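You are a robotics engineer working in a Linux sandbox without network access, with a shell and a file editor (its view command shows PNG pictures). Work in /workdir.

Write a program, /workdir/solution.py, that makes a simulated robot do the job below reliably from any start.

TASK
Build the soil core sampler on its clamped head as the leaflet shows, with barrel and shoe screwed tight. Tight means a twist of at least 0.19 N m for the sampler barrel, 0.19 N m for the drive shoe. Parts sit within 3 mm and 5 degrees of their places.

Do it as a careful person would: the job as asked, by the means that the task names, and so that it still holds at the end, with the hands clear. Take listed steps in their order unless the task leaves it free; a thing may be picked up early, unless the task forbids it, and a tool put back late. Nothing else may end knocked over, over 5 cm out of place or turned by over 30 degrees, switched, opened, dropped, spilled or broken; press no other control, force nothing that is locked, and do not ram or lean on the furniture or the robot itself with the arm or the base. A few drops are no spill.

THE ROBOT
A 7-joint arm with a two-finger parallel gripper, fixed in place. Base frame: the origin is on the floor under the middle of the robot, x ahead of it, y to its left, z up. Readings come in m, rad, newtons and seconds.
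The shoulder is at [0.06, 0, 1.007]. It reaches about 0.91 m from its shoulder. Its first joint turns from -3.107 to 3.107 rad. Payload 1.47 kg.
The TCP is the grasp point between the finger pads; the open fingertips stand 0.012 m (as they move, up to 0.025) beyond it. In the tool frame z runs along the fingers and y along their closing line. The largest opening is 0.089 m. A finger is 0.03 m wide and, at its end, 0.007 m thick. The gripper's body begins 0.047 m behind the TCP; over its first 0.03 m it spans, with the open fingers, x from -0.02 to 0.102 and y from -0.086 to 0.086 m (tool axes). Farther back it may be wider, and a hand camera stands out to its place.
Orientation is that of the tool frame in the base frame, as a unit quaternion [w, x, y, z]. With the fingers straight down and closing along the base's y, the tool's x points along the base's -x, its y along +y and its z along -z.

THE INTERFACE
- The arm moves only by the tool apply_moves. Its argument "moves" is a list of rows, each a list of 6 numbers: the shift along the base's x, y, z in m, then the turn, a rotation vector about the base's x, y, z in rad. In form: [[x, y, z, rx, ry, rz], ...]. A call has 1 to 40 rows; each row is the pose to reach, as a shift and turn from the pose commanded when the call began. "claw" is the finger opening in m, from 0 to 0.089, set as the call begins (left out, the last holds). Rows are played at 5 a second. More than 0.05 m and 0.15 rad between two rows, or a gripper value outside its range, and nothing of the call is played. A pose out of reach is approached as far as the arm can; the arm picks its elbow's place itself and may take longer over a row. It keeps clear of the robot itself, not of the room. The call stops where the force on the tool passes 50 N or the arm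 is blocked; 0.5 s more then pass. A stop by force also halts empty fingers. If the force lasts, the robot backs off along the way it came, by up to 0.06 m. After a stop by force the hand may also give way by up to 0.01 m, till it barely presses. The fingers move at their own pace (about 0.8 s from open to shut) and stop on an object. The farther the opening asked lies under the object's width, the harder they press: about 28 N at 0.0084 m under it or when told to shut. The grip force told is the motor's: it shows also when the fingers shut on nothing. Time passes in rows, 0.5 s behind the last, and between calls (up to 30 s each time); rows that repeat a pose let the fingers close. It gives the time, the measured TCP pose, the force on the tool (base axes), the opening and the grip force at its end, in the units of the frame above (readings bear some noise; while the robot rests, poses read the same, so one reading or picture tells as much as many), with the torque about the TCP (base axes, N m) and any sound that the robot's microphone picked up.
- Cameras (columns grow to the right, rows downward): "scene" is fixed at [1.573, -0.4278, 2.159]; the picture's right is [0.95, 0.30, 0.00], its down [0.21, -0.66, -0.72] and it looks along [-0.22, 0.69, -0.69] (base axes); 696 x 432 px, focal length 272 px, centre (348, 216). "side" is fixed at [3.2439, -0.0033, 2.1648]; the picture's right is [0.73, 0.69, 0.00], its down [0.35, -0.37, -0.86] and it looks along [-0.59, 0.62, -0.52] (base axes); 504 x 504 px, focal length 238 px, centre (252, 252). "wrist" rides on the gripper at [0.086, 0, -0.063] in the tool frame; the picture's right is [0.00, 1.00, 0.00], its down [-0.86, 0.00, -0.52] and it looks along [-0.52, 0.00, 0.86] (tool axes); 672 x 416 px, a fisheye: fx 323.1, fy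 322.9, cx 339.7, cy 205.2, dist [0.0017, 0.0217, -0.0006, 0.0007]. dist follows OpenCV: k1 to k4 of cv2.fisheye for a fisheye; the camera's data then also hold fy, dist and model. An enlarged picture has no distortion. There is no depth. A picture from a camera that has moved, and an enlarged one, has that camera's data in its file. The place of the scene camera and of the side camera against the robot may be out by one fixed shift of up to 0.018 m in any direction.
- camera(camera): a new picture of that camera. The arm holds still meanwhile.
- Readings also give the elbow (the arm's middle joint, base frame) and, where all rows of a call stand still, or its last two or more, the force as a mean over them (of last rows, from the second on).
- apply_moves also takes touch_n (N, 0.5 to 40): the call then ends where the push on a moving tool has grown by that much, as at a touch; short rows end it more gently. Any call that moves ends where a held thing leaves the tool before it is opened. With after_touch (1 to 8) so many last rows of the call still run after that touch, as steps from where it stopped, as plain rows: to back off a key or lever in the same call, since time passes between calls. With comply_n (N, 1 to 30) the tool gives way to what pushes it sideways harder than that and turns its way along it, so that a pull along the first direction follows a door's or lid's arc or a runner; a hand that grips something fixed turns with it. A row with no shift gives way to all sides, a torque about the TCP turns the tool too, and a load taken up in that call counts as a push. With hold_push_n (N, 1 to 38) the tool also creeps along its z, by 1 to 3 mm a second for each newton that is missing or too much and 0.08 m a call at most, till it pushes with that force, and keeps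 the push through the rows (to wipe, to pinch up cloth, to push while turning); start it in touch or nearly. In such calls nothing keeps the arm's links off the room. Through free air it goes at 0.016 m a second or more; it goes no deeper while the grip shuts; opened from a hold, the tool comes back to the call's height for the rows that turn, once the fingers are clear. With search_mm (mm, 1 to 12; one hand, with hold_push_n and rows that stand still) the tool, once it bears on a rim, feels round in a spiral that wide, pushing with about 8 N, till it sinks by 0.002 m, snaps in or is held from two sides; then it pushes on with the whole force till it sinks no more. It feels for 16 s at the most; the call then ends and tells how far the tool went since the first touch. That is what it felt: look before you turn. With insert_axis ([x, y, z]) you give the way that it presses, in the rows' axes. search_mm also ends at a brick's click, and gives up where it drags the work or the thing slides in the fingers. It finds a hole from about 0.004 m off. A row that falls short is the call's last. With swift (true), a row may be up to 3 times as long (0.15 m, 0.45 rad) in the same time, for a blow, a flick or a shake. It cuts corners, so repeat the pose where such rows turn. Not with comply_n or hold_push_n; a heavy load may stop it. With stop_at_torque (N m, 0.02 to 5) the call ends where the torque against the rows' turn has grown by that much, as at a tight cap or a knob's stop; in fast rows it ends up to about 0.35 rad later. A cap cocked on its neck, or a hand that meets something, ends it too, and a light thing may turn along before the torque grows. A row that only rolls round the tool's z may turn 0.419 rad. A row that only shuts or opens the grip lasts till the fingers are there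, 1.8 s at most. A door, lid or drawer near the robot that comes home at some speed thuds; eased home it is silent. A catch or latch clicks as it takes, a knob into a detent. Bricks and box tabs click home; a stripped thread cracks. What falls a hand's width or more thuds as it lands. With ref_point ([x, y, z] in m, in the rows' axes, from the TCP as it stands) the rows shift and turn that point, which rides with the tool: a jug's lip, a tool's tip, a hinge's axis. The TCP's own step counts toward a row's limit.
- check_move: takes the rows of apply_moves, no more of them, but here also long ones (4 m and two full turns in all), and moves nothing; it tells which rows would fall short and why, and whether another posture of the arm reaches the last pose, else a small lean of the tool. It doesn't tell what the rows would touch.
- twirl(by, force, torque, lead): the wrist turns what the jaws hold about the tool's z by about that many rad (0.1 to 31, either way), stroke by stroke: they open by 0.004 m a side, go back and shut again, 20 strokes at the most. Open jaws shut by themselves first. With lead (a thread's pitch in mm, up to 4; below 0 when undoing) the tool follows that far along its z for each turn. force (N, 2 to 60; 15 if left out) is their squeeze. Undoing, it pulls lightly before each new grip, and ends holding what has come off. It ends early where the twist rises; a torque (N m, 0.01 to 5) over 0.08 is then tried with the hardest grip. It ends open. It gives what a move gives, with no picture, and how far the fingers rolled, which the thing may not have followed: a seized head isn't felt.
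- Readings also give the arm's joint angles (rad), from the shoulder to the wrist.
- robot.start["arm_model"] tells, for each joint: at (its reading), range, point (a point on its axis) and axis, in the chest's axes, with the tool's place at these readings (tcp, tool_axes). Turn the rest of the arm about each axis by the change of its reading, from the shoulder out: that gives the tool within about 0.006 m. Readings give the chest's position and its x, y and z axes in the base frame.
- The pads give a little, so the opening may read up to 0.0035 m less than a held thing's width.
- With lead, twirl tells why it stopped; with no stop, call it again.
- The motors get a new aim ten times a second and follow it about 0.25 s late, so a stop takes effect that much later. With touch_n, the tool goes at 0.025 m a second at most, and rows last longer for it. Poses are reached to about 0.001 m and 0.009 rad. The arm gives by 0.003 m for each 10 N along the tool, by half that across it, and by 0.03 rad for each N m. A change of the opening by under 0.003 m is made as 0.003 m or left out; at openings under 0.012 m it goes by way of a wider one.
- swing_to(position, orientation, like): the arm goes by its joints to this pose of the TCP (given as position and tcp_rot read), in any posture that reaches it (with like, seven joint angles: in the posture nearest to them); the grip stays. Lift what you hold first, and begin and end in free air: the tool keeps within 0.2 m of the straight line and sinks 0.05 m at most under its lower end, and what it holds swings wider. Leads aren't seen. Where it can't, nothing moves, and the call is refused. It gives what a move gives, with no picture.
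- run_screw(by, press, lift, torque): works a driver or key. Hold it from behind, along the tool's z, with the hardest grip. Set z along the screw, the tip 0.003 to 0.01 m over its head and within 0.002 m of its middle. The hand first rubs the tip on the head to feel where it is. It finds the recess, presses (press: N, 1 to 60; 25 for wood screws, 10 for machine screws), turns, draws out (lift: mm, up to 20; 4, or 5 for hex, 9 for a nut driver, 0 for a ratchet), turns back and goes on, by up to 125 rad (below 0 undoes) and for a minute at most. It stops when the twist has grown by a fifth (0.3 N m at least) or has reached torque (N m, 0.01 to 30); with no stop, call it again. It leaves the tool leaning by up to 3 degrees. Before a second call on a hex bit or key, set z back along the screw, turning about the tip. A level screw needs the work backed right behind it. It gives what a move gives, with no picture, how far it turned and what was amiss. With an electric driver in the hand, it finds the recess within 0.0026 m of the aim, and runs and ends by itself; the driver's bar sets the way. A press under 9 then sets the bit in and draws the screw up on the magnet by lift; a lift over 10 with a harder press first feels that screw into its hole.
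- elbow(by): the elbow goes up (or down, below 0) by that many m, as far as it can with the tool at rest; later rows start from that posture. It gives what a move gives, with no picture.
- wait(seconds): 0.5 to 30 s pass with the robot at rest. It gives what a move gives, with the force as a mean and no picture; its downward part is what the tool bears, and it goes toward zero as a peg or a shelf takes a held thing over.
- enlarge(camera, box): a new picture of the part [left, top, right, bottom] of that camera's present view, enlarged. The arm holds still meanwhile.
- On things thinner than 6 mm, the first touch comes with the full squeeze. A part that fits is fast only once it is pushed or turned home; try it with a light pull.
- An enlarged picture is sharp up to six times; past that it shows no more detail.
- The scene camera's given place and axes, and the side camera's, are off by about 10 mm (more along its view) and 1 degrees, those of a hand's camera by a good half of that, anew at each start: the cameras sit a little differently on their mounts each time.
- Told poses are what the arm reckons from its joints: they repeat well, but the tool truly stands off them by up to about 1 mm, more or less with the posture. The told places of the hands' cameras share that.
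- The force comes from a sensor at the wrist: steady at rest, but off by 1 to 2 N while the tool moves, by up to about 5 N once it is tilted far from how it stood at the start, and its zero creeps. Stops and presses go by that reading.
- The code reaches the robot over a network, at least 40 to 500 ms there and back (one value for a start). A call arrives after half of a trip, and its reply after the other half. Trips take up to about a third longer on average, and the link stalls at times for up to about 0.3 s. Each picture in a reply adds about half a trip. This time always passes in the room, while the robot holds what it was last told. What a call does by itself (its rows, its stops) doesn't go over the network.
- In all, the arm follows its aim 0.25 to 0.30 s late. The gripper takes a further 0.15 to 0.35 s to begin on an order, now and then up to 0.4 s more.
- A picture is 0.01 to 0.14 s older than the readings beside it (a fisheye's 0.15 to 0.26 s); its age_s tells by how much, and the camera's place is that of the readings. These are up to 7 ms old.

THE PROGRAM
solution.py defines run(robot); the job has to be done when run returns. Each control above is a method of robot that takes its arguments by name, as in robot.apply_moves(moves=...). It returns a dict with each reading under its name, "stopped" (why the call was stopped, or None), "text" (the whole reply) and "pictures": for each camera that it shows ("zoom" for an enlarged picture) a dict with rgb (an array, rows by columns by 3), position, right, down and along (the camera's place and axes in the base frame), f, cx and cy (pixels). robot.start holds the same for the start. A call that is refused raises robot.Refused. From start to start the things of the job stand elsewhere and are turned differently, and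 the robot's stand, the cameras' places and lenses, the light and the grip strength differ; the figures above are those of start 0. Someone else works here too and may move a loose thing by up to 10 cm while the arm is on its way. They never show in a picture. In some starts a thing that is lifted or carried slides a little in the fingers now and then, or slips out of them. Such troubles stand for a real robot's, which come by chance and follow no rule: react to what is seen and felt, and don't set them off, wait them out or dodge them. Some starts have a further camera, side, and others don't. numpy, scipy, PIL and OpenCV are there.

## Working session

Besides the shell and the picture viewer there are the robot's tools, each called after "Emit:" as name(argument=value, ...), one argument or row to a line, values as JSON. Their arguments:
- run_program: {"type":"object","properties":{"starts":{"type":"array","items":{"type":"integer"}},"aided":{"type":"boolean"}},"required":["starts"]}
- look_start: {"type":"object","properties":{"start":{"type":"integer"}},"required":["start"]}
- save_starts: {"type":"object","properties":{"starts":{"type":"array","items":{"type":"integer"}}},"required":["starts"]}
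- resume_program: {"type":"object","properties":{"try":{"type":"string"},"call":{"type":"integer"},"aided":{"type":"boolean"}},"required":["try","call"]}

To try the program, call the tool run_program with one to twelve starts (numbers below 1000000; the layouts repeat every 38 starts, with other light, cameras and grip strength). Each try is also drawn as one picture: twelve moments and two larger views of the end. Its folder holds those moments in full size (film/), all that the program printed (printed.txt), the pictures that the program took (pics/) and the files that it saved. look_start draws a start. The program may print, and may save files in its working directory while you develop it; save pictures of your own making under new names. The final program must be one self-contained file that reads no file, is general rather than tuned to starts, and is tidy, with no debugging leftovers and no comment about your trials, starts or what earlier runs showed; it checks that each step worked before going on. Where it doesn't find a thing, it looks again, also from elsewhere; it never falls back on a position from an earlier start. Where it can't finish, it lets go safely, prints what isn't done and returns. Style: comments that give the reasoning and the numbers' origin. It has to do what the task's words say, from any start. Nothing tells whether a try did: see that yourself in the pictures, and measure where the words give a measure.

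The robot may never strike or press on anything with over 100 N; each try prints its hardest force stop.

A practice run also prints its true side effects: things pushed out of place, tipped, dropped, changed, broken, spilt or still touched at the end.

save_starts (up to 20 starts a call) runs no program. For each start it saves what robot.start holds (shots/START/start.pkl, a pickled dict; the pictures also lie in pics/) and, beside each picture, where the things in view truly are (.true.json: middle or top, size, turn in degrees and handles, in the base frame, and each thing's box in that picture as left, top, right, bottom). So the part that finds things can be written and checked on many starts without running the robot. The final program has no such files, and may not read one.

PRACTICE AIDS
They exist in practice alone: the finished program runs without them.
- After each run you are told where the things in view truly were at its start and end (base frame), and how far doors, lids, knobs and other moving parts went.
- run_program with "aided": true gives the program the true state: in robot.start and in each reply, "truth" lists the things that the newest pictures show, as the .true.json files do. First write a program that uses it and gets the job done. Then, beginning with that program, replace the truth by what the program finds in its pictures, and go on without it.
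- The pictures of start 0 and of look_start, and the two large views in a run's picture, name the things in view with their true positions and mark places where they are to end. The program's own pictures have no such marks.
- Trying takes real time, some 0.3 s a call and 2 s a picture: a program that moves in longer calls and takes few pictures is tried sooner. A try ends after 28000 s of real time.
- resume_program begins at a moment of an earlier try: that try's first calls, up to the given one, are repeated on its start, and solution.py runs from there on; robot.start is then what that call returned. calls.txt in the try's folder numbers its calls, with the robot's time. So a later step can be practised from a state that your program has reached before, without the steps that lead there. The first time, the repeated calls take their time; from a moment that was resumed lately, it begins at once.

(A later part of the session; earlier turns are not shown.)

```bash
cd /workdir && ls && wc -l src/*.py && cat src/a_head.py src/b_shape.py src/c_view.py
```

```text
__pycache__
dev
pics
runs
shots
solution.py
src
start0
   72 src/a_head.py
   92 src/b_shape.py
  148 src/c_view.py
   49 src/d_parts.py
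  106 src/e_hand.py
   93 src/f_arm.py
  152 src/g_scene.py
  107 src/h_find.py
  159 src/i_plan.py
  207 src/j_bench.py
  240 src/k_job.py
 1425 total
"""Build the soil core sampler on its clamped head, in the leaflet's order."""
import functools

import cv2
import numpy as np
from scipy.optimize import least_squares
from scipy.spatial.transform import Rotation

MM = 0.001
UP = np.array([0.0, 0.0, 1.0])
TABLE = 0.740


def unit(v):
    return v / np.linalg.norm(v)


def turn(rotvec):
    return Rotation.from_rotvec(rotvec).as_matrix()


def rotvec_of(matrix):
    return Rotation.from_matrix(matrix).as_rotvec()


def level(azimuth):
    """The level unit vector at this azimuth."""
    return np.array([np.cos(azimuth), np.sin(azimuth), 0.0])


def azimuth_of(v):
    return np.arctan2(v[1], v[0])


def angle_between(a, b):
    return np.arctan2(np.linalg.norm(np.cross(a, b)), a @ b)


def across(axis):
    """Two unit vectors square to the axis and to each other."""
    u = unit(np.cross(axis, UP if abs(axis[2]) < 0.7 else level(0.0)))
    return u, np.cross(axis, u)


def grid(*spans):
    """All combinations of the values in the spans, one per row."""
    return np.stack(np.meshgrid(*spans, indexing="ij"), -1).reshape(-1, len(spans))


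def span(half, step):
    """Values from -half to half, zero among them."""
    n = int(np.ceil(half / step - 1e-9))
    return np.arange(-n, n + 1) * step


def opened(mask, size):
    """The mask without what is thinner than size."""
    kernel = cv2.getStructuringElement(cv2.MORPH_ELLIPSE, (size, size))
    return cv2.morphologyEx(np.uint8(mask), cv2.MORPH_OPEN, kernel) > 0


def grown(mask, by):
    return cv2.dilate(np.uint8(mask), cv2.getStructuringElement(cv2.MORPH_ELLIPSE, (2 * by + 1,) * 2)) > 0


def hull_of(mask):
    hull = np.zeros(mask.shape, np.uint8)
    if mask.any():
        cv2.fillConvexPoly(hull, cv2.convexHull(cv2.findNonZero(np.uint8(mask))), 1)
    return hull > 0


class Pose:
    """Where a turned part is: its middle, and its axis from foot to top."""

    def __init__(self, middle, axis=UP):
        self.middle = np.array(middle, float)
        self.axis = unit(np.array(axis, float))

    def at(self, height):
        return self.middle + height * self.axis

    def moved(self, shift, rotvec=(0.0, 0.0, 0.0)):
        return Pose(self.middle + shift, turn(rotvec) @ self.axis)

    def into(self, p, R):
        """This pose in the axes of the frame (p, R)."""
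        return Pose(R.T @ (self.middle - p), R.T @ self.axis)

    def out_of(self, p, R):
        return Pose(p + R @ self.middle, R @ self.axis)


class Shape:
    """A turned part, given by its cross-section.

    The outline runs up the outside and down the inside as (radius, height) in
    mm. A corner that shows as a sharp ring in a picture has a third entry, the
    weight of that ring in a fit.
    """

    CELL = 0.2 * MM

    def __init__(self, outline):
        corners = np.array([c[:2] for c in outline], float) * MM
        self.radius, self.height = corners.max(0)
        self.half = self.height / 2
        self.corners = corners - [0.0, self.half]
        self.rings = [(*self.corners[i], c[2]) for i, c in enumerate(outline) if len(c) > 2]
        solid = np.zeros((int(self.height / self.CELL) + 3, int(self.radius / self.CELL) + 3), np.uint8)
        cv2.fillPoly(solid, [np.round(corners / self.CELL + [0, 1]).astype(np.int32)], 1)
        self.distance = self.CELL * cv2.distanceTransform(1 - solid, cv2.DIST_L2, 5)
        # Its own edges are hidden by a core 0.4 mm leaner, so that a line of sight may graze it.
        self.core = cv2.erode(solid, np.ones((5, 5), np.uint8)).astype(bool)

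    def cells(self, pose, points):
        """The nearest cell of the cross-section for each point, and how far beyond the cells it lies."""
        local = points - pose.middle
        z = local @ pose.axis
        r = np.sqrt(np.maximum(np.einsum("...i,...i", local, local) - z ** 2, 0.0))
        row, col = (z + self.half) / self.CELL + 1, r / self.CELL
        near = np.clip(row, 0, self.core.shape[0] - 1), np.minimum(col, self.core.shape[1] - 1)
        return tuple((i + 0.5).astype(int) for i in near), self.CELL * np.hypot(row - near[0], col - near[1])

    def blocks(self, pose, points, eye):
        """Which of the points this part hides from the eye."""
        rays = eye - points
        rays /= np.linalg.norm(rays, axis=1)[:, None]
        nearest = np.einsum("ij,ij->i", pose.middle - points, rays)
        reach = np.hypot(self.radius, self.half)
        steps = np.maximum(nearest[:, None] + span(reach, 0.9 * MM), 0.5 * MM)
        return self.core[self.cells(pose, points[:, None] + steps[..., None] * rays[:, None])[0]].any(1)

    def edges(self, pose, eye, spacing=2 * MM):
        """Points, tangents and weights along the rings and flanks seen from the eye."""
        sight = eye - pose.middle
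        high = sight @ pose.axis
        side = sight - high * pose.axis + 1e-6 * across(pose.axis)[0]
        u = unit(side)
        v = np.cross(pose.axis, u)
        points, tangents, weights = [], [], []
        for r, z, weight in self.rings:
            t = np.linspace(0, 2 * np.pi, max(16, int(2 * np.pi * r / spacing)), endpoint=False)[:, None]
            points.append(pose.at(z) + r * (np.cos(t) * u + np.sin(t) * v))
            tangents.append(np.cos(t) * v - np.sin(t) * u)
            weights.append(np.full(len(t), weight))
        for (r0, z0), (r1, z1) in zip(self.corners, self.corners[1:]):
            if z1 - z0 < 4 * MM or min(r0, r1) < 3 * MM:
                continue
            # A flank lies where the wall's normal is square to the line of sight.
            cos = (r0 + (r1 - r0) / (z1 - z0) * (high - z0)) / np.linalg.norm(side)
            if abs(cos) < 0.95:
                t = np.linspace(0.1, 0.9, max(3, int((z1 - z0) / spacing)))[:, None]
                for sin in np.sqrt(1 - cos ** 2) * np.array([1, -1]):
                    out = cos * u + sin * v
                    run = (r1 - r0) * out + (z1 - z0) * pose.axis
                    points.append(pose.at(z0) + r0 * out + t * run)
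                    tangents.append(np.tile(unit(run), (len(t), 1)))
                    weights.append(np.ones(len(t)))
        points, tangents, weights = (np.concatenate(x) for x in (points, tangents, weights))
        seen = ~self.blocks(pose, points, eye)
        return points[seen], tangents[seen], weights[seen]


class View:
    """An enlarged picture (a pinhole view) with the camera's corrected pose."""

    def __init__(self, picture, mount=np.zeros(6)):
        self.rgb = np.asarray(picture["rgb"], np.float32)
        self.f = picture["f"]
        self.centre = np.array([picture["cx"], picture["cy"]])
        self.told_eye = np.array(picture["position"], float)
        axes = np.array([picture["right"], picture["down"], picture["along"]], float).T
        self.told_axes = Rotation.from_matrix(axes).as_matrix()
        self.hidden = np.zeros(self.rgb.shape[:2], np.uint8)  # pixels to leave out
        self.covers = []  # solids that may stand in the way
        self.slopes = {}
        self.set_mount(mount)

    def set_mount(self, mount):
        """Apply the mount's error: a shift and a turn in the camera's own axes."""
        self.eye = self.told_eye + self.told_axes @ mount[:3]
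        self.axes = self.told_axes @ turn(mount[3:])

    def project(self, points):
        local = (points - self.eye) @ self.axes
        return self.centre + self.f * local[..., :2] / np.maximum(local[..., 2:], 1e-3)

    def onto(self, pixels, height):
        """Where the pixels' lines of sight meet the level plane at this height."""
        flat = (np.asarray(pixels, float) - self.centre) / self.f
        rays = np.concatenate([flat, np.ones_like(flat[..., :1])], -1) @ self.axes.T
        return self.eye + rays * (height - self.eye[2]) / np.minimum(rays[..., 2:], -1e-3)

    def inside(self, pixels, border=3):
        size = np.array(self.rgb.shape[1::-1])
        return ((pixels >= border) & (pixels < size - border)).all(-1)

    def silhouette(self, corners):
        """The mask of what the convex body with these corners covers."""
        mask = np.zeros(self.hidden.shape, np.uint8)
        corners = corners[(corners - self.eye) @ self.axes[:, 2] > 0.01]
        if len(corners) > 2:
            pixels = np.round(np.clip(self.project(corners), -2e4, 2e4)).astype(np.int32)
            cv2.fillConvexPoly(mask, cv2.convexHull(pixels), 1)
        return mask

    def hide(self, corners):
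        self.hidden |= self.silhouette(corners)

    def shows(self, points):
        pixels = self.project(points)
        return self.inside(pixels) & (self.sample(self.hidden, pixels) == 0)

    def pixel_size(self, point):
        return ((point - self.eye) @ self.axes[:, 2]) / self.f

    @staticmethod
    def sample(image, pixels):
        flat = pixels.reshape(-1, pixels.shape[-2], 2).astype(np.float32)
        values = cv2.remap(image, flat, None, cv2.INTER_LINEAR)
        return values.reshape(pixels.shape[:-1] + image.shape[2:])

    def edge_at(self, pixels, normals, blur):
        """The squared colour step across the normals, and how edge-like it is (0 to 1)."""
        if blur not in self.slopes:
            # The root evens out the contrast of black and of bright parts.
            image = cv2.GaussianBlur(np.sqrt((self.rgb + 4) / 255), (0, 0), blur)
            dx, dy = (cv2.Sobel(image, cv2.CV_32F, *d) * (blur / 8) for d in ((1, 0), (0, 1)))
            tensor = np.dstack([(dx * dx).sum(2), (dx * dy).sum(2), (dy * dy).sum(2)])
            grain = np.median(tensor[::4, ::4, 0] + tensor[::4, ::4, 2])
            self.slopes[blur] = tensor, 0.012 ** 2 + 2 * grain
        tensor, floor = self.slopes[blur]
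        t = self.sample(tensor, pixels)
        nx, ny = normals[..., 0], normals[..., 1]
        step = np.maximum(t[..., 0] * nx * nx + 2 * t[..., 1] * nx * ny + t[..., 2] * ny * ny, 0.0)
        along = np.maximum(t[..., 0] + t[..., 2] - step, 0.0)
        return step, step / (step + 6 * along + floor)

    def outline(self, shape, pose, spacing=2 * MM):
        """The part's edges as they should show: points, pixels, normals and weights."""
        points, tangents, weights = shape.edges(pose, self.eye, spacing)
        pixels = self.project(points)
        keep = self.shows(points)
        sights = points[:, None] + np.linspace(0.01, 0.6, 60)[:, None] * (self.eye - points)[:, None]
        for cover in self.covers:
            keep &= cover.gap(sights).min(1) > 0.1 * MM
        run = self.project(points + 0.1 * MM * tangents) - pixels
        normals = run[:, ::-1] * [1, -1] / (np.linalg.norm(run, axis=1)[:, None] + 1e-9)
        return points[keep], pixels[keep], normals[keep], weights[keep]

    def search(self, shape, poses, shifts, step):
        """The best of the poses, each tried with all shifts (step apart), and its score."""
        best = (0.0, poses[0])
        for pose in poses:
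            blur = float(np.clip(np.round(0.6 * step / self.pixel_size(pose.middle)), 1, 8))
            points, _, normals, weights = self.outline(shape, pose, 3 * MM)
            if len(points) < 20:
                continue
            _, edgy = self.edge_at(self.project(points + shifts[:, None]), normals, blur)
            scores = edgy @ weights / weights.sum()
            if scores.max() > best[0]:
                best = (scores.max(), pose.moved(shifts[scores.argmax()]))
        return best[1], best[0]

    def match(self, pixels, normals, reach):
        """For each point, the offset (px) to the edge within reach and the trust in it."""
        offsets = span(reach + 1, 0.5)
        step, edgy = self.edge_at(pixels[:, None] + offsets[:, None] * normals[:, None], normals[:, None], 1.0)
        step = np.sqrt(step)
        peak = (step[:, 1:-1] >= step[:, :-2]) & (step[:, 1:-1] > step[:, 2:])
        merit = peak * np.sqrt(step[:, 1:-1]) * edgy[:, 1:-1] * np.exp(-(offsets[1:-1] / reach) ** 2)
        rows, i = np.arange(len(pixels)), merit.argmax(1) + 1
        left, top, right = step[rows, i - 1], step[rows, i], step[rows, i + 1]
        between = np.clip(0.5 * (right - left) / (2 * top - left - right + 1e-9), -0.5, 0.5)
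        return offsets[i] + 0.5 * between, edgy[rows, i] * (merit.max(1) > 0)

    def fit(self, shape, pose, free, reach=1.0 * MM):
        """Pull the pose onto the picture's edges.

        Each row of free is one way the part may move (a shift and a turn), as
        long as it is likely to have moved. Returns the pose and its support:
        the share of the outline that lies on an edge.
        """
        free, moved, support = np.array(free, float), np.zeros(len(free)), 0.0
        pixel = self.pixel_size(pose.middle)
        for share in (1.0, 1.0, 0.7, 0.5, 0.4, 0.3, 0.3):
            window = max(2.0, share * reach / pixel)
            points, pixels, normals, weights = self.outline(shape, pose)
            if len(points) < 20:
                return pose, 0.0
            offsets, trust = self.match(pixels, normals, window)
            ways = free[:, None, :3] + np.cross(free[:, None, 3:], points - pose.middle)
            slope = ((self.project(points + 0.01 * ways) - pixels) * normals).sum(-1).T / 0.01
            change = np.zeros(len(free))
            for _ in range(4):
                miss = offsets - slope @ change
                # Neighbouring points err alike, so ten of them count as one.
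                w = 0.1 * weights * trust / (1 + (miss / (0.35 * window)) ** 2)
                change = np.linalg.solve(slope.T * w @ slope + np.eye(len(free)), slope.T * w @ offsets - moved)
            moved += change
            pose = pose.moved(*np.split(change @ free, 2))
            near = np.abs(offsets - slope @ change) < max(1.2, 0.3 * MM / pixel)
            support = (weights * near * (trust > 0.4)).sum() / weights.sum()
        return pose, support


def ways(shifts=(), turns=()):
    """Rows for View.fit from shift vectors and turn vectors."""
    return [np.r_[s, 0, 0, 0] for s in shifts] + [np.r_[0, 0, 0, t] for t in turns]
```

```bash
cd /workdir && cat src/d_parts.py src/e_hand.py src/f_arm.py
```

```text
class Part:
    """One part of the sampler. Lengths are given in mm, heights above the table.

    entry: where its foot meets what it goes on. rest: where it comes to stand
    when pushed on. seat: where it ends, lower than rest if it is screwed.
    grips: where the fingers take it, as (height on the part, depth of the
    fingertips beyond that point).
    """

    def __init__(self, name, colour, entry, rest, seat, grips, outline, slopes=(90, 0, -90)):
        self.name, self.colour, self.shape = name, colour, Shape(outline)
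        self.entry, self.rest, self.seat = TABLE + np.array([entry, rest, seat]) * MM
        self.screwed = seat < rest
        # A pushed part that has gone on by 5 mm stays when let go, and can be pressed home after.
        self.stays = self.rest if self.screwed else max(self.rest, self.entry - 5 * MM)
        self.grips = np.array(grips) * MM
        self.slopes = np.radians(slopes)  # of its axis when it lies on the table, the usual one first
        self.width = 2 * self.shape.radius
        self.opening = self.width + 14 * MM


# The cross-sections were measured in close pictures. The head's starts on the clamp's block.
HEAD = Shape([(0, 0), (22.5, 0), (22.5, 11, 0.5), (21.5, 12, 0.5), (19, 12), (19, 22), (18.8, 23, 0.5),
              (18, 24, 1), (16.1, 24, 1), (15.3, 23.2, 0.5), (15.3, 12), (4, 12), (4, 27.5, 0.7),
              (3, 28.5, 1), (0, 28.5)])
RIM = 24 * MM - HEAD.half
PLATE = np.array([54.5, 34.0, 8.0]) * MM  # half length, half width and height
BLOCK = np.array([29.0, 29.0, 30.0]) * MM
BOLT = np.array([46.0, 23.0, 13.0]) * MM

# In the leaflet's order. The grips leave free what has to go into the part below.
PISTON = Part("ejector piston", "red", 58.5, 42, 42, [(19, 5), (12, 5), (6, 5)],
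              [(4, 0), (12.3, 0, 1), (12.4, 17, 0.5), (12.35, 22, 1), (10.35, 24, 1), (0, 24), (0, 17), (4, 17)])
LINER = Part("core liner", "white", 66, 42, 42, [(62, 12), (50, 7), (20, 7)],
             [(12.7, 0.8), (13.4, 0, 0.7), (15, 0, 1), (15, 79.2, 1), (14.3, 80, 0.7), (13.4, 80, 1),
              (12.7, 79.2, 0.7)])
BARREL = Part("sampler barrel", "dark", 122, 48, 42, [(42, 12), (42, 8), (54, 10), (30, 10)],
              [(20.3, 0, 0.7), (22.9, 0, 1), (23.2, 11.4, 0.5), (23.1, 40), (23.4, 40), (23.4, 65),
               (23.1, 69.2, 0.7), (22.3, 70, 1), (19, 70), (18.9, 78.5, 0.5), (17.7, 80, 1), (16, 80, 1),
               (15.3, 79.2, 0.5), (15.3, 14), (19.5, 13), (19.5, 1)], slopes=(0, 90, -90))
CATCHER = Part("core catcher", "orange", 122, 115, 115, [(12, 3.3), (12.5, 2), (11.5, 5)],
               [(10.1, 0), (12.25, 0, 1), (12.25, 7.4), (15.05, 7.4, 1), (15, 14.7, 1), (14.2, 15.5, 1),
                (10.9, 15.5, 1), (10.1, 14.7, 0.7)], slopes=(90, 0, 20, -90))
SHOE = Part("drive shoe", "dark", 131, 118, 112, [(12, 7), (14, 4), (11, 11)],
            [(20.3, 0, 0.7), (23.3, 0, 1), (23.5, 17.6, 0.3), (23.35, 19.3, 1), (13.55, 38, 1), (12.1, 38, 1),
             (11.3, 37, 0.7), (11.3, 25), (19.5, 12), (19.5, 1)], slopes=(90, 0, -27, -90))
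PARTS = [PISTON, LINER, BARREL, CATCHER, SHOE]


def fingertip(opening):
    """How far the fingertips stand beyond the TCP. Each finger swings on a 55 mm link."""
    return np.sqrt(0.055 ** 2 - (opening / 2 - 0.009) ** 2) - 0.0293


def hand_boxes(opening):
    """The hand in the tool frame, as pairs of opposite corners. The first six are the fingers."""
    y, z = opening / 2 / MM, fingertip(opening) / MM
    finger = np.array([[(-15, y, z - 14), (15, y + 7, z)],
                       [(-15, y, z - 45), (15, y + 14, z - 14)],
                       [(-15, y, -47), (15, y + 28, z - 45)]])
    body = [[(-12, -y - 42, -90), (12, y + 42, -47)],  # knuckles
            [(-20, -50, -77), (20, 50, -47)],  # palm
            [(-38, -50, -150), (38, 50, -77)],  # motor housing
            [(-55, -18, -120), (-38, 18, -75)],  # connector
            [(38, -15, -100), (108, 15, -50)]]  # camera and its bracket
    return np.concatenate([finger, finger * [1, -1, 1], body]) * MM


@functools.lru_cache
def hand_points(opening, shut=None):
    """Points all over the hand, with the margin each is to keep for the model's error.

    With shut, the fingertips are there a second time, at that opening.
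    """
    boxes = [(box, i < 6) for i, box in enumerate(hand_boxes(opening))]
    if shut is not None:
        boxes += [(box, True) for box in hand_boxes(shut)[[0, 3]]]
    points, margins = [], []
    for (low, high), is_finger in boxes:
        counts = np.ceil(np.abs(high - low) / (0.01 if is_finger else 0.022) - 1e-6).astype(int) + 1
        box = grid(*map(np.linspace, low, high, counts))
        points.append(box[((box == low) | (box == high)).any(1)])
        margins.append(np.full(len(points[-1]), 0.0 if is_finger else 3 * MM))
    return np.concatenate(points), np.concatenate(margins)


def tool_axes(yaw, pitch=0.0):
    """Fingers down with the camera looking toward the yaw, then swung that way by the pitch."""
    return turn(yaw * UP) @ turn([0.0, -pitch, 0.0]) @ np.diag([-1.0, 1.0, -1.0])


class Chain:
    """The arm's kinematics, for many postures at a time."""

    EASY = np.array([0.0, 0.0, 0.0, 1.8, 0.0, 1.2, 0.0])  # elbow up, wrist in mid-range
    LINK_RADIUS = 0.055

    def __init__(self, start):
        model, chest = start["arm_model"], np.array(start["chest axes"])
        self.zero = np.array(model["at"])
        self.low, self.high = np.array(model["range"]).T + [[0.08], [-0.08]]
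        self.points = start["chest position"] + np.array(model["point"]) @ chest
        self.axes = np.array([unit(axis) for axis in np.array(model["axis"]) @ chest])
        self.p = start["chest position"] + np.array(model["tcp"]) @ chest
        self.R = Rotation.from_matrix((np.array(model["tool_axes"]) @ chest).T).as_matrix()
        self.shoulder = self.points[0]

    def forward(self, q):
        """The tool's place and axes, and a point and the axis of each joint."""
        R, shift = np.tile(np.eye(3), (len(q), 1, 1)), np.zeros((len(q), 3))
        points, axes = np.zeros((2, len(q), 7, 3))
        for j in range(7):
            points[:, j], axes[:, j] = R @ self.points[j] + shift, R @ self.axes[j]
            R = turn(axes[:, j] * (q[:, j:j + 1] - self.zero[j])) @ R
            shift = points[:, j] - R @ self.points[j]
        return R @ self.p + shift, R @ self.R, points, axes

    def links(self, q):
        """Points along the forearm and the wrist."""
        p, R, joints, _ = self.forward(q)
        corners = [joints[:, 3], joints[:, 5], p - 0.25 * R[..., 2], p - 0.17 * R[..., 2]]
        return np.concatenate([np.linspace(a, b, n, axis=1) for a, b, n in zip(corners, corners[1:], (7, 3, 3))], 1)

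    def solve(self, p, R, near=None):
        """Postures for the poses, and which of them are reached.

        They lie close to the postures in near. Without those the spare freedom
        goes to keep the elbow up, where it is clear of everything.
        """
        if near is None:
            q = np.tile(self.EASY, (len(p), 1))
            q[:, 0] = azimuth_of((p - 0.2 * R[..., 2] - self.shoulder).T)
            # The last joint starts where it has least left to turn.
            _, held, _, axes = self.forward(q)
            q[:, 6] = (rotvec_of(R @ held.transpose(0, 2, 1)) * axes[:, 6]).sum(1)
            pull = np.array([0.0, 0.0, 0.3, 0.0, 0.03, 0.0, 0.0])
        else:
            q, pull = near.copy(), np.zeros(7)
        for i in range(40):
            at, held, points, axes = self.forward(q)
            # A radian counts as 0.3 m, the length of the hand.
            miss = np.c_[p - at, 0.3 * rotvec_of(R @ held.transpose(0, 2, 1))]
            slope = np.concatenate([np.cross(axes, at[:, None] - points), 0.3 * axes], 2)
            step = -q * pull * (i < 30)
            if near is not None and np.abs(miss).max() < 0.01 * MM or near is not None and i > 12:
                break
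            miss -= np.einsum("nj,njk->nk", step, slope)
            weights = np.linalg.solve(slope.transpose(0, 2, 1) @ slope + 1e-4 * np.eye(6), miss[..., None])
            step += (slope @ weights)[..., 0]
            q += step * 0.4 / np.maximum(np.abs(step).max(1, keepdims=True), 0.4)
            q[:, :6] = np.clip(q[:, :6], self.low[:6], self.high[:6])
        q[:, 6] = (q[:, 6] + np.pi) % (2 * np.pi) - np.pi
        return q, (np.linalg.norm(miss, axis=1) < 0.5 * MM) & (np.abs(q[:, 6]) < self.high[6])


class Setback(Exception):
    """A step didn't work out. The job takes a fresh look and tries again."""


class Arm:
    """The robot's controls, with moves given as poses in the base frame."""

    # The hand camera's nominal place and axes (right, down, along) in the tool frame.
    EYE = np.array([86.2, 0.0, -62.7]) * MM
    EYE_TILT = -0.5433
    EYE_AXES = turn([0.0, EYE_TILT, 0.0]) @ turn(UP * np.pi / 2)

    def __init__(self, robot):
        self.robot = robot
        self.chain = Chain(robot.start)
        self.lens = robot.start["pictures"]["wrist"]
        self.mount = np.zeros(6)  # the hand camera's error on its mount
        self.offset = np.zeros(3)  # from the TCP as read to the TCP as the camera's place has it
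        self.read(robot.start)

    def read(self, reply):
        self.p = reply["position"] + self.offset
        self.R = Rotation.from_quat(np.roll(reply["tcp_rot"], -1)).as_matrix()
        self.q = np.array(reply["joint angles"])
        self.width = reply["width"]
        self.force, self.torque = np.array(reply["contact_force"]), np.array(reply["ft_torque"])
        self.stopped = reply["stopped"]
        return reply

    def call(self, control, **arguments):
        try:
            return getattr(self.robot, control)(**arguments)
        except self.robot.Refused as why:
            raise Setback(f"{control} was refused: {why}") from why

    def rows(self, rows, **options):
        return self.read(self.call("apply_moves", moves=np.array(rows, float).tolist(), **options))

    def shift(self, shift, rotvec=(0.0, 0.0, 0.0), step=0.02, **options):
        """Move straight by the shift and turn, at one step or 0.1 rad a row."""
        count = np.ceil(max(np.linalg.norm(shift) / step, np.linalg.norm(rotvec) / 0.1))
        shares = np.linspace(0, 1, int(np.clip(count, 1, 40)) + 1)[1:, None]
        return self.rows(shares * np.r_[shift, rotvec], **options)

    def go(self, p, R, **options):
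        return self.shift(p - self.p, rotvec_of(R @ self.R.T), **options)

    def settle(self, p, R):
        """Take out the millimetre or so by which a move ends short."""
        for _ in range(3):
            if np.linalg.norm(p - self.p) > 0.25 * MM or np.linalg.norm(rotvec_of(R @ self.R.T)) > 0.004:
                self.go(p, R)

    def claw(self, opening):
        return self.rows(np.zeros((2, 6)), claw=float(opening))

    def swing(self, q):
        """Go to this posture by the joints."""
        p, R, _, _ = self.chain.forward(q[None])
        quaternion = np.roll(Rotation.from_matrix(R[0]).as_quat(), 1)
        return self.read(self.call("swing_to", position=p[0].tolist(), orientation=quaternion.tolist(),
                                   like=q.tolist()))

    def picture(self, box):
        view = View(self.call("enlarge", camera="wrist", box=box)["pictures"]["zoom"], self.mount)
        # The two accounts of the hand's place differ by a millimetre or so, changing
        # with the posture. Things are measured by the camera, so its account counts.
        self.R = view.told_axes @ self.EYE_AXES.T
        change = view.told_eye - self.R @ self.EYE - self.p
        self.p, self.offset = self.p + change, self.offset + change
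        for low, high in hand_boxes(self.width)[:6]:
            view.hide(self.p + grid(*zip(low, high)) @ self.R.T)
        return view

    def wide_view(self):
        """The largest square that the hand camera has."""
        height, width = self.lens["rgb"].shape[:2]
        view = self.picture([(width - height) // 2, 0, (width + height) // 2, height])
        view.hidden[int(0.83 * len(view.hidden)):] = 1  # the hand's white body may show there
        return view

    def close_view(self, point, radius):
        """An enlarged picture of the ball round the point."""
        size = np.array(self.lens["rgb"].shape[1::-1])
        sight = self.EYE_AXES.T @ (self.R.T @ (point - self.p) - self.EYE) - self.mount[:3]
        aside = np.linalg.norm(sight[:2]) + 1e-9
        # In a fisheye the distance from the centre goes with the angle.
        middle = [self.lens["cx"], self.lens["cy"]] + self.lens["f"] * np.arctan2(aside, sight[2]) * sight[:2] / aside
        half = int(np.clip(self.lens["f"] * radius / np.linalg.norm(sight), 45, size[1] // 2))
        middle = np.clip(np.round(middle), half, size - half).astype(int)
        return self.picture(np.r_[middle - half, middle + half].tolist())
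```

```bash
cd /workdir && cat src/g_scene.py src/h_find.py src/i_plan.py
```

```text
class Block:
    """A box, given by its middle, its axes (columns) and half its size."""

    def __init__(self, middle, axes, half):
        self.middle, self.axes, self.half = middle, axes, np.array(half)

    def gap(self, points):
        beyond = np.maximum(np.abs((points - self.middle) @ self.axes) - self.half, 0.0)
        return np.sqrt(np.einsum("...i,...i", beyond, beyond))

    def corners(self, margin=0.0):
        return self.middle + grid(*zip(-self.half - margin, self.half + margin)) @ self.axes.T


class Turned:
    """A turned shape at a pose."""

    def __init__(self, shape, pose):
        self.shape, self.pose = shape, pose

    def gap(self, points):
        cells, beyond = self.shape.cells(self.pose, points)
        return np.hypot(self.shape.distance[cells], beyond)

    def corners(self, margin=0.0):
        """Rings of points round its outside."""
        hull = cv2.convexHull(np.float32(self.shape.corners))[:, 0]
        r, z = (hull + margin * np.sign(hull))[hull[:, 0] > 0.45 * self.shape.radius].T[..., None, None]
        u, v = across(self.pose.axis)
        t = np.arange(16)[:, None] * np.pi / 8
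        return (self.pose.at(z) + r * (np.cos(t) * u + np.sin(t) * v)).reshape(-1, 3)


class Patch:
    """Things of unknown form, taken as solid up to a top over their cells of the table."""

    def __init__(self, cells, mask, top):
        self.origin, self.cell, self.top = cells[0, 0, :2], cells[1, 0, 0] - cells[0, 0, 0], top
        self.distance = self.cell * np.minimum(cv2.distanceTransform(np.uint8(~mask), cv2.DIST_L2, 5), 1e3)

    def gap(self, points):
        index = np.clip(np.round((points[..., :2] - self.origin) / self.cell), 0, len(self.distance) - 1).astype(int)
        return np.hypot(self.distance[index[..., 0], index[..., 1]], np.maximum(points[..., 2] - self.top, 0.0))


def clamp_solids(head, yaw):
    """The plate, the block and the bolts under the head."""
    foot, axes = np.r_[head.middle[:2], TABLE], turn(yaw * UP)
    bolts = [Block(foot + axes @ (BOLT * [x, y, 0.5]), axes, [5 * MM, 5 * MM, BOLT[2] / 2]) for x, y in grid([-1, 1], [-1, 1])]
    return [Block(foot + UP * size[2] / 2, axes, size * [1, 1, 0.5]) for size in (PLATE, BLOCK)] + bolts


def sort_colours(view):
    """Masks of a wide view by colour.

    Tones are logarithms of red and blue to green and of the brightness, less
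    those of the green table, so that the light's colour and strength drop out.
    """
    logs = np.log(cv2.GaussianBlur(view.rgb, (0, 0), 1.0) + 4)
    tones = logs[..., [0, 2, 1]] - logs[..., 1:2] * [1, 1, 0]
    greenish = opened((tones[..., :2] < -0.03).all(-1) & (tones[..., 2] > 3.6), 5)
    if greenish.mean() < 0.02:
        raise Setback("the table isn't in view")
    red, blue, light = (tones - np.median(tones[greenish], 0)).transpose(2, 0, 1)
    green = opened((np.abs(red) < 0.07) & (np.abs(blue) < 0.08) & (light > -0.8), 3)
    white = (red > 0.07) & (red < 0.3) & (blue > -0.02) & (blue < 0.25) & (light > -0.5)
    # Leaflets are white, have drawings within their bounds, and are far wider than any part.
    _, labels, stats, _ = cv2.connectedComponentsWithStats(np.uint8(opened(white & (view.hidden == 0), 5)))
    paper = hull_of((labels > 0) & (stats[labels, cv2.CC_STAT_AREA] > 4000)) & ~green
    paper &= grown(opened(paper, 61), 14)
    # Parts that stand at the table's edge reach out over it in the picture.
    top = grown(hull_of(opened(green, 9)), 20) & ~paper & (view.hidden == 0)
    masks = {"red": (red > 0.55) & (blue > -0.28), "orange": (red > 0.55) & (blue <= -0.28),
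             "blue": (red < 0.1) & (blue > 0.2), "white": opened(white, 3),
             "dark": (light < -0.45) & (red < 0.3) & (blue < 0.2)}
    return {"green": green, "paper": paper, **{name: mask & top for name, mask in masks.items()}}


def clamp_yaw(sights, head):
    """The plate's direction: blue just inside its rim, the table's green just outside."""
    yaws = np.radians(np.arange(180.0))
    square = np.concatenate([grid([-1, 1], span(1, 0.1), [0]), grid(span(1, 0.1), [-1, 1], [0])])
    scores = np.zeros(len(yaws))
    for view, masks in sights:
        for colour, margin in (("blue", -2 * MM), ("green", 2 * MM)):
            rims = (square * (PLATE + margin)) @ turn(yaws[:, None] * UP).transpose(0, 2, 1)
            pixels = view.project(np.r_[head.middle[:2], TABLE + PLATE[2]] + rims)
            scores += view.sample(np.float32(masks[colour]), pixels).sum(1)
    return yaws[sum(np.roll(scores, i) for i in range(-2, 3)).argmax()]


def leaflet_slabs(edge):
    """The leaflets, from points along their front edges.

    They are 0.265 m high and lean back by 27 degrees, of which 24 are relied on.
    """
    slabs, lean, length, thickness = [], np.radians(24), 0.30, 0.30
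    normals = np.array([level(a) for a in np.radians(np.arange(0, 180, 0.5))])
    while len(edge) > 50:
        bins = np.round(edge @ normals.T / (4 * MM)).astype(int)
        votes = np.array([np.bincount(b - bins.min(), minlength=np.ptp(bins) + 1) for b in bins.T])
        i, j = np.unravel_index(votes.argmax(), votes.shape)
        on_line = np.abs(bins[:, i] - bins.min() - j) <= 2
        back = normals[i] * np.sign(j + bins.min())  # away from the robot
        along = np.cross(UP, back)
        # Of stretches more than 6 cm apart, the one with most points is the edge.
        places = np.sort(edge[on_line] @ along)
        places = max(np.split(places, np.flatnonzero(np.diff(places) > 0.06) + 1), key=len)
        if np.ptp(places) < 0.1:
            break
        on_line &= (edge @ along >= places[0] - MM) & (edge @ along <= places[-1] + MM)
        foot = back * np.median(edge[on_line] @ back) + along * (places[0] + places[-1]) / 2 + TABLE * UP
        axes = turn(along * lean) @ np.column_stack([back, along, UP])
        slabs.append(Block(foot + axes @ [thickness / 2, 0, length / 2], axes,
                           [thickness / 2, np.ptp(places) / 2 + 0.01, length / 2]))
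        edge = edge[~on_line]
    return slabs


class Scene:
    """The table and whatever stands on it besides the known solids, from wide views.

    A cell of the table is free if any view shows green there. Of the others,
    the white ones belong to a leaflet, and the rest to things as high as the
    gearbox (0.075 m) at most.
    """

    def __init__(self, sights, centre, known):
        steps = span(0.5, 2.5 * MM)
        cells = (np.r_[centre[:2], TABLE] + grid(steps, steps, [0.0])).reshape(len(steps), len(steps), 3)
        seen, free, white, border = np.zeros((4,) + cells.shape[:2], int)
        for view, masks in sights:
            for solid in known:
                view.hide(solid.corners(4 * MM))
            shown = view.shows(cells)
            green, paper = (shown & (view.sample(np.uint8(masks[c]), view.project(cells)) > 0) for c in ("green", "paper"))
            seen, free, white = seen + shown, free + green, white + paper
            border += grown(green, 2) & grown(paper, 2)
        table = hull_of(opened(free > 0, 5))
        # Only an edge that touches the table is at the same place from every side.
        slabs = leaflet_slabs(cells[border > 1] * [1, 1, 0])
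        taken = (seen > 0) & (free == 0)
        for slab in slabs:
            local = (cells - slab.middle) @ slab.axes + [slab.half[0], 0, 0]
            taken &= (local[..., 0] < -6 * MM) | (np.abs(local[..., 1]) > slab.half[1])
        self.solids = slabs + [Patch(cells, opened(taken & (white > 0), 5), TABLE + 0.27),
                               Patch(cells, opened(taken & table, 5), TABLE + 0.08),
                               Block(np.r_[centre[:2], TABLE - 1.0], np.eye(3), [2.0, 2.0, 1.0])]
        # Where a part could be put down: in full view and well in from the table's edge.
        self.spots = cells[::8, ::8][((free > 0) & ~grown(~table, 28))[::8, ::8]]


SURE = 0.6  # a part in its true place has 0.7 or more of its outline on edges, a wrong guess about 0.5


def blobs(mask, size, count):
    """The middles of the spots of this size (px) where the mask is denser than round them."""
    mask = np.float32(mask)
    density = cv2.GaussianBlur(cv2.blur(mask, (size, size)) - cv2.blur(mask, (3 * size, 3 * size)), (0, 0), size / 6)
    middles = []
    while len(middles) < count and density.max() > 0.08:
        middles.append(cv2.minMaxLoc(density)[3])
        cv2.circle(density, middles[-1], size, 0, -1)
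    return middles


def resting(shape, point, axis):
    """The pose with this axis in which the shape rests on the table under the point."""
    axis = unit(axis)
    height = (shape.corners @ [np.linalg.norm(axis[:2]), -axis[2]]).max()
    return Pose([point[0], point[1], TABLE + height], axis)


def level_shifts(reach, step):
    return grid(span(reach, step), span(reach, step), [0.0])


def guess_head(view, masks):
    """Likely poses of the head in a wide view, the best first. It is the white thing on blue."""
    height, guesses = TABLE + BLOCK[2] + HEAD.half, []
    for pixel in blobs(masks["white"] & (cv2.blur(np.float32(masks["blue"]), (71, 71)) > 0.2), 35, 4):
        guesses.append(view.search(HEAD, [Pose(view.onto(pixel, height))], level_shifts(0.02, 1.5 * MM), 1.5 * MM))
    return [pose for pose, _ in sorted(guesses, key=lambda guess: -guess[1])]


def guess_part(part, view, masks, slopes):
    """Likely poses of a part on the table in a wide view, the best first."""
    mask, guesses = masks[part.colour] & (view.hidden == 0), []
    size = int(part.width / view.pixel_size(view.onto(view.centre, TABLE)))
    for pixel in blobs(mask, size, 8):
        for slope in slopes:
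            yaws = np.arange(24) * np.pi / 12 if np.cos(slope) > 0.1 else [0.0]
            axes = [np.cos(slope) * level(yaw) + np.sin(slope) * UP for yaw in yaws]
            point = view.onto(pixel, resting(part.shape, UP, axes[0]).middle[2])
            poses = [resting(part.shape, point, axis) for axis in axes]
            pose, score = view.search(part.shape, poses, level_shifts(0.6 * part.width + 4 * MM, 2 * MM), 2 * MM)
            # The part's colour is to fill the guess and to end with it.
            body, halo = (view.silhouette(Turned(part.shape, pose).corners(m)) > 0 for m in (0.0, 8 * MM))
            if view.shows(Turned(part.shape, pose).corners()).mean() > 0.6:
                guesses.append((pose, score + 0.5 * (mask[body].mean() - mask[halo & ~body].mean())))
    best = []
    for pose, score in sorted(guesses, key=lambda guess: -guess[1]):
        if score > 0.6 and not any(np.linalg.norm(pose.middle - other.middle) < 8 * MM
                                   and abs(pose.axis @ other.axis) > 0.97 for other in best):
            best.append(pose)
    return best


def fit_on_table(shape, view, pose, reach):
    """Refine the pose of something that rests on the table, known to within reach."""
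    poses, turns = [pose], 0.015 * np.eye(3)[:2]
    if abs(pose.axis[2]) < 0.9:
        poses = [pose.moved(0.0, UP * yaw) for yaw in span(25 * reach, 0.05)]
        turns = [0.05 * UP, 0.02 * across(pose.axis)[0]]
    pose, _ = view.search(shape, poses, level_shifts(reach, 0.8 * MM), 0.8 * MM)
    return view.fit(shape, pose, ways(np.diag([2.0, 2.0, 0.4]) * MM, turns))


def fit_either_way(shape, view, pose):
    """As fit_on_table, for a guess that may have the ends mixed up."""
    flipped = resting(shape, pose.middle, pose.axis * ([-1, -1, 1] if abs(pose.axis[2]) < 0.9 else -1))
    fits = [fit_on_table(shape, view, guess, 8 * MM) for guess in (pose, flipped)]
    return fits[int(fits[1][1] > fits[0][1] + 0.05)]


def is_still_there(part, view, masks, pose):
    """Whether a wide view shows the part at this pose."""
    corners = Turned(part.shape, pose).corners()
    if view.shows(corners).mean() < 0.8 or masks[part.colour][view.silhouette(corners) > 0].mean() < 0.15:
        return False
    return view.search(part.shape, [pose], level_shifts(1.5 * MM, 0.5 * MM), MM)[1] > 0.55


def sight_head(view, guess, reach):
    """The view with the pixel of the centre of the head's rim, or None if the head isn't in it."""
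    step = max(0.8 * MM, reach / 14)
    pose, _ = view.search(HEAD, [guess], level_shifts(reach, step), step)
    pose, _ = view.fit(HEAD, pose, ways(np.eye(3) * reach / 2), 1.5 * MM)
    pose, support = view.fit(HEAD, pose, ways(np.eye(3) * 3 * MM))
    return (view, view.project(pose.at(RIM))) if support > SURE else None


def solve_mount(sightings, head, mount):
    """The camera's mount error and the head's pose that agree best with all views of the head.

    A sighting is a view and the pixel in it of the centre of the head's rim.
    """
    def misses(x):
        point, result = Pose(np.r_[x[6:], head.middle[2]]).at(RIM), []
        for view, pixel in sightings:
            view.set_mount(x[:6])
            # The arm knows its place to about 0.4 mm, the mount is off by some 5 mm and 0.6 degrees.
            result.append((view.project(point) - pixel) * view.pixel_size(point) / (0.4 * MM))
        return np.concatenate(result + [x[:3] / (5 * MM), x[3:6] / 0.01])

    x = least_squares(misses, np.r_[mount, head.middle[:2]], loss="soft_l1", f_scale=2.0, x_scale=MM).x
    return x[:6], Pose(np.r_[x[6:], head.middle[2]])


HOVER = 0.06  # how far back along the fingers the hand looks before it goes in


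class Stance:
    """A pose of the tool, the posture for it, and how awkward it is."""

    def __init__(self, cost, p, R, q):
        self.cost, self.p, self.R, self.q = cost, p, R, q


def holds(part):
    """The ways to have the part in the hand, as (cost, its pose in the tool frame), the best first."""
    result, (points, margins) = [], hand_points(part.opening)
    for rank, (height, depth) in enumerate(part.grips):
        for slant, aside in grid(np.radians(np.arange(-180, 180, 10)), [0.0, -7 * MM, 7 * MM]):
            axis = -np.array([np.sin(slant), 0.0, np.cos(slant)])
            gripped = np.array([aside, 0.0, fingertip(part.width) - depth])
            held = Pose(gripped + (part.shape.half - height) * axis, axis)
            if (Turned(part.shape, held).gap(points) - margins).min() > 2 * MM:
                # Fingers along the axis centre a part best. The barrel has to be turned up in any case.
                skew = 0.0 if part is BARREL else 1.5 * abs(slant)
                result.append((skew + 0.7 * rank + 100 * abs(aside), held))
    return sorted(result, key=lambda hold: hold[0])


class Planner:
    """Finds poses and ways in which the hand and the arm keep clear of the solids."""

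    def __init__(self, chain, solids):
        self.chain, self.solids = chain, solids
        self.base = Block(chain.shoulder - 0.1 * UP, np.eye(3), [0.07, 0.07, 0.17])

    def gaps(self, p, R, points, margins):
        """For each pose, the least distance of the points from each solid."""
        gaps = np.ones((len(p), len(self.solids) + 1))
        world = p[:, None] + points @ R.transpose(0, 2, 1)
        for i, solid in enumerate(self.solids + [self.base]):
            if solid.gap(p).min() < 0.2:  # no point of the hand is farther than that from the TCP
                gaps[:, i] = (solid.gap(world) - margins).min(1)
        return gaps

    def link_gap(self, q):
        points = self.chain.links(q)
        return np.min([solid.gap(points).min(1) for solid in self.solids], 0) - self.chain.LINK_RADIUS

    def stances(self, p, R, hand, rise=0.0, room=MM):
        """Those of the poses that can be taken, from behind or from as high as rise, the best first."""
        if not len(p):
            return []
        q, good = self.chain.solve(p, R)
        # A stretched or folded elbow and a bent-back wrist leave no room to adjust.
        cost = (3 * np.maximum(1.2 - q[:, 3], 0) ** 2 + 5 * np.maximum(q[:, 3] - 2.6, 0) ** 2
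                + 3 * np.maximum(q[:, 5] - 1.9, 0) ** 2 + 2 * np.maximum(np.abs(q[:, 6]) - 2.6, 0)
                + 0.05 * q[:, 4] ** 2 + 0.03 * q[:, 6] ** 2 + 0.5 * np.arccos(np.clip(-R[:, 2, 2], -1, 1)) ** 2)
        good &= (q[:, 3] > 0.7) & (q[:, 5] < 2.5)
        for back, up in ((0.0, 0.0), (HOVER / 2, 0.0), (HOVER, 0.0), (0.0, rise)):
            if not good.any():
                return []
            p, R, q, cost = p[good], R[good], q[good], cost[good]
            at = p - back * R[..., 2] + up * UP
            gaps = self.gaps(at, R, *hand)
            there, good = self.chain.solve(at, R, q) if back or up else (q, True)
            good = good & (gaps.min(1) > room) & (self.link_gap(there) > 0.01) & (np.abs(there - q).max(1) < 0.9)
            cost = cost + 0.7 * np.exp(-np.maximum(gaps, 0.0) / (6 * MM)).sum(1) * (up == 0.0)
        return [Stance(cost[i], p[i], R[i], q[i]) for i in np.argsort(cost) if good[i]]

    def handlings(self, part, held, pose, rise=0.03):
        """The stances that have the held part at the pose. They differ by a spin about its axis."""
        in_tool, in_base = (np.column_stack([*across(axis), axis]) for axis in (held.axis, pose.axis))
        R = in_base @ turn(np.arange(24)[:, None] * np.pi / 12 * UP) @ in_tool.T
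        R = R[R[:, 2, 2] < 0.2]
        p = pose.middle - R @ held.middle
        # The camera has to see the part, so its line of sight counts as part of the hand.
        points, margins = hand_points(part.opening, part.width)
        sight = np.linspace([0.02, 0.0, 0.008], Arm.EYE, 10)
        hand = np.vstack([points, sight]), np.r_[margins, np.zeros(len(sight))]
        above = (p[:, 2:] + R[:, 2] @ points.T).min(1) > TABLE + MM
        return self.stances(p[above], R[above], hand, rise)

    def fittings(self, part, held, head):
        """The stances that put the held part on the head, at least far enough for it to stay."""
        return self.handlings(part, held, standing(part, head, part.stays), part.entry + LOOK - part.stays)

    def direct(self, part, pose, head, fittings):
        """The best (cost, hold, stance) to pick the part up with and fit it, or None.

        fittings keeps what was worked out for each hold.
        """
        best = None
        for i, (cost, held) in enumerate(HOLDS[part]):
            if best and cost > best[0] - 1.4:  # even the best stances add about that much
                break
            picks = self.handlings(part, held, pose) if fittings.get(i, True) else []
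            if picks and i not in fittings:
                fittings[i] = self.fittings(part, held, head)
            for pick in picks[:6]:
                for fitting in fittings[i][:8]:
                    total = cost + 1.5 * pick.cost + fitting.cost + 0.05 * np.abs(pick.q - fitting.q).sum()
                    if not best or total < best[0]:
                        best = (total, held, pick)
        return best

    def rests(self, part, spots):
        """Poses on the table to put the part down in: in the open and at an easy reach."""
        room = np.min([solid.gap(spots + 0.01 * UP) for solid in self.solids if solid.gap(spots).max() > MM], 0)
        merit = np.minimum(room, 0.1) - 0.4 * np.abs(np.linalg.norm((spots - self.chain.shoulder)[:, :2], axis=1) - 0.52)
        axes = [UP] + [level(yaw) for yaw in np.arange(12) * np.pi / 6]
        for _ in range(3):
            spot = spots[np.argmax(np.where(room > part.shape.half + 0.025, merit, -np.inf))]
            merit[np.linalg.norm(spots - spot, axis=1) < 0.08] = -1.0
            yield [resting(part.shape, spot, axis).moved(MM * UP) for axis in axes]

    def two_step(self, part, pose, head, spots, fittings, held=None):
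        """The best (cost, hold, stance to pick, pose to put down in) after which the part can be fitted, or None."""
        firsts = [(0.0, held, None)]
        if held is None:
            picks = [(cost, held, self.handlings(part, held, pose)[:1]) for cost, held in HOLDS[part]]
            firsts = sorted([(cost / 3 + pick[0].cost, held, pick[0]) for cost, held, pick in picks if pick],
                            key=lambda first: first[0])[:20]
        for rests in self.rests(part, spots):
            plans = []
            for rest in rests:
                puts = [(cost + put.cost, held, pick) for cost, held, pick in firsts
                        for put in self.handlings(part, held, rest)[:1]]
                then = puts and self.direct(part, rest, head, fittings)
                if then:
                    cost, held, pick = min(puts, key=lambda put: put[0])
                    plans.append((cost + then[0], held, pick, rest))
            if plans:
                return min(plans, key=lambda plan: plan[0])
        return None

    def route(self, start, goal, hand):
        """Postures that lead from one to the other: straight if that is clear, else over the top."""
        ends, R, _, _ = self.chain.forward(np.array([start, goal]))
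        need = min(12 * MM, 0.7 * self.gaps(ends, R, *hand).min())
        legs = max(np.linalg.norm(ends[1] - ends[0]) / 0.15, np.abs(goal - start)[:6].max() / 0.7, 1)
        for top in [None] + list(ends[:, 2].max() + np.arange(0.0, 0.3, 0.03)):
            q = np.linspace(start, goal, int(np.ceil(legs)) + 1)
            p = np.linspace(*ends, len(q))
            if top is not None:
                p[:, 2] = top
            q = np.vstack([start, self.chain.solve(p, self.chain.forward(q)[1], q)[0], goal])
            between = np.concatenate([np.linspace(a, b, int(np.abs(b - a).max() / 0.04) + 2) for a, b in zip(q, q[1:])])
            p, R, _, _ = self.chain.forward(between)
            if self.gaps(p, R, *hand).min() >= need - MM and self.link_gap(between).min() > 0.0:
                return [b for a, b in zip(q, q[1:]) if np.abs(b - a).max() > 0.005]
        return None


def standing(part, head, foot):
    """The part upright on the head's axis, with its foot at this height."""
    return Pose([*head.middle[:2], foot + part.shape.half])


LOOK = 0.035  # a held part hangs this high over its entry while the camera looks past it
HOLDS = {part: holds(part) for part in PARTS}
```

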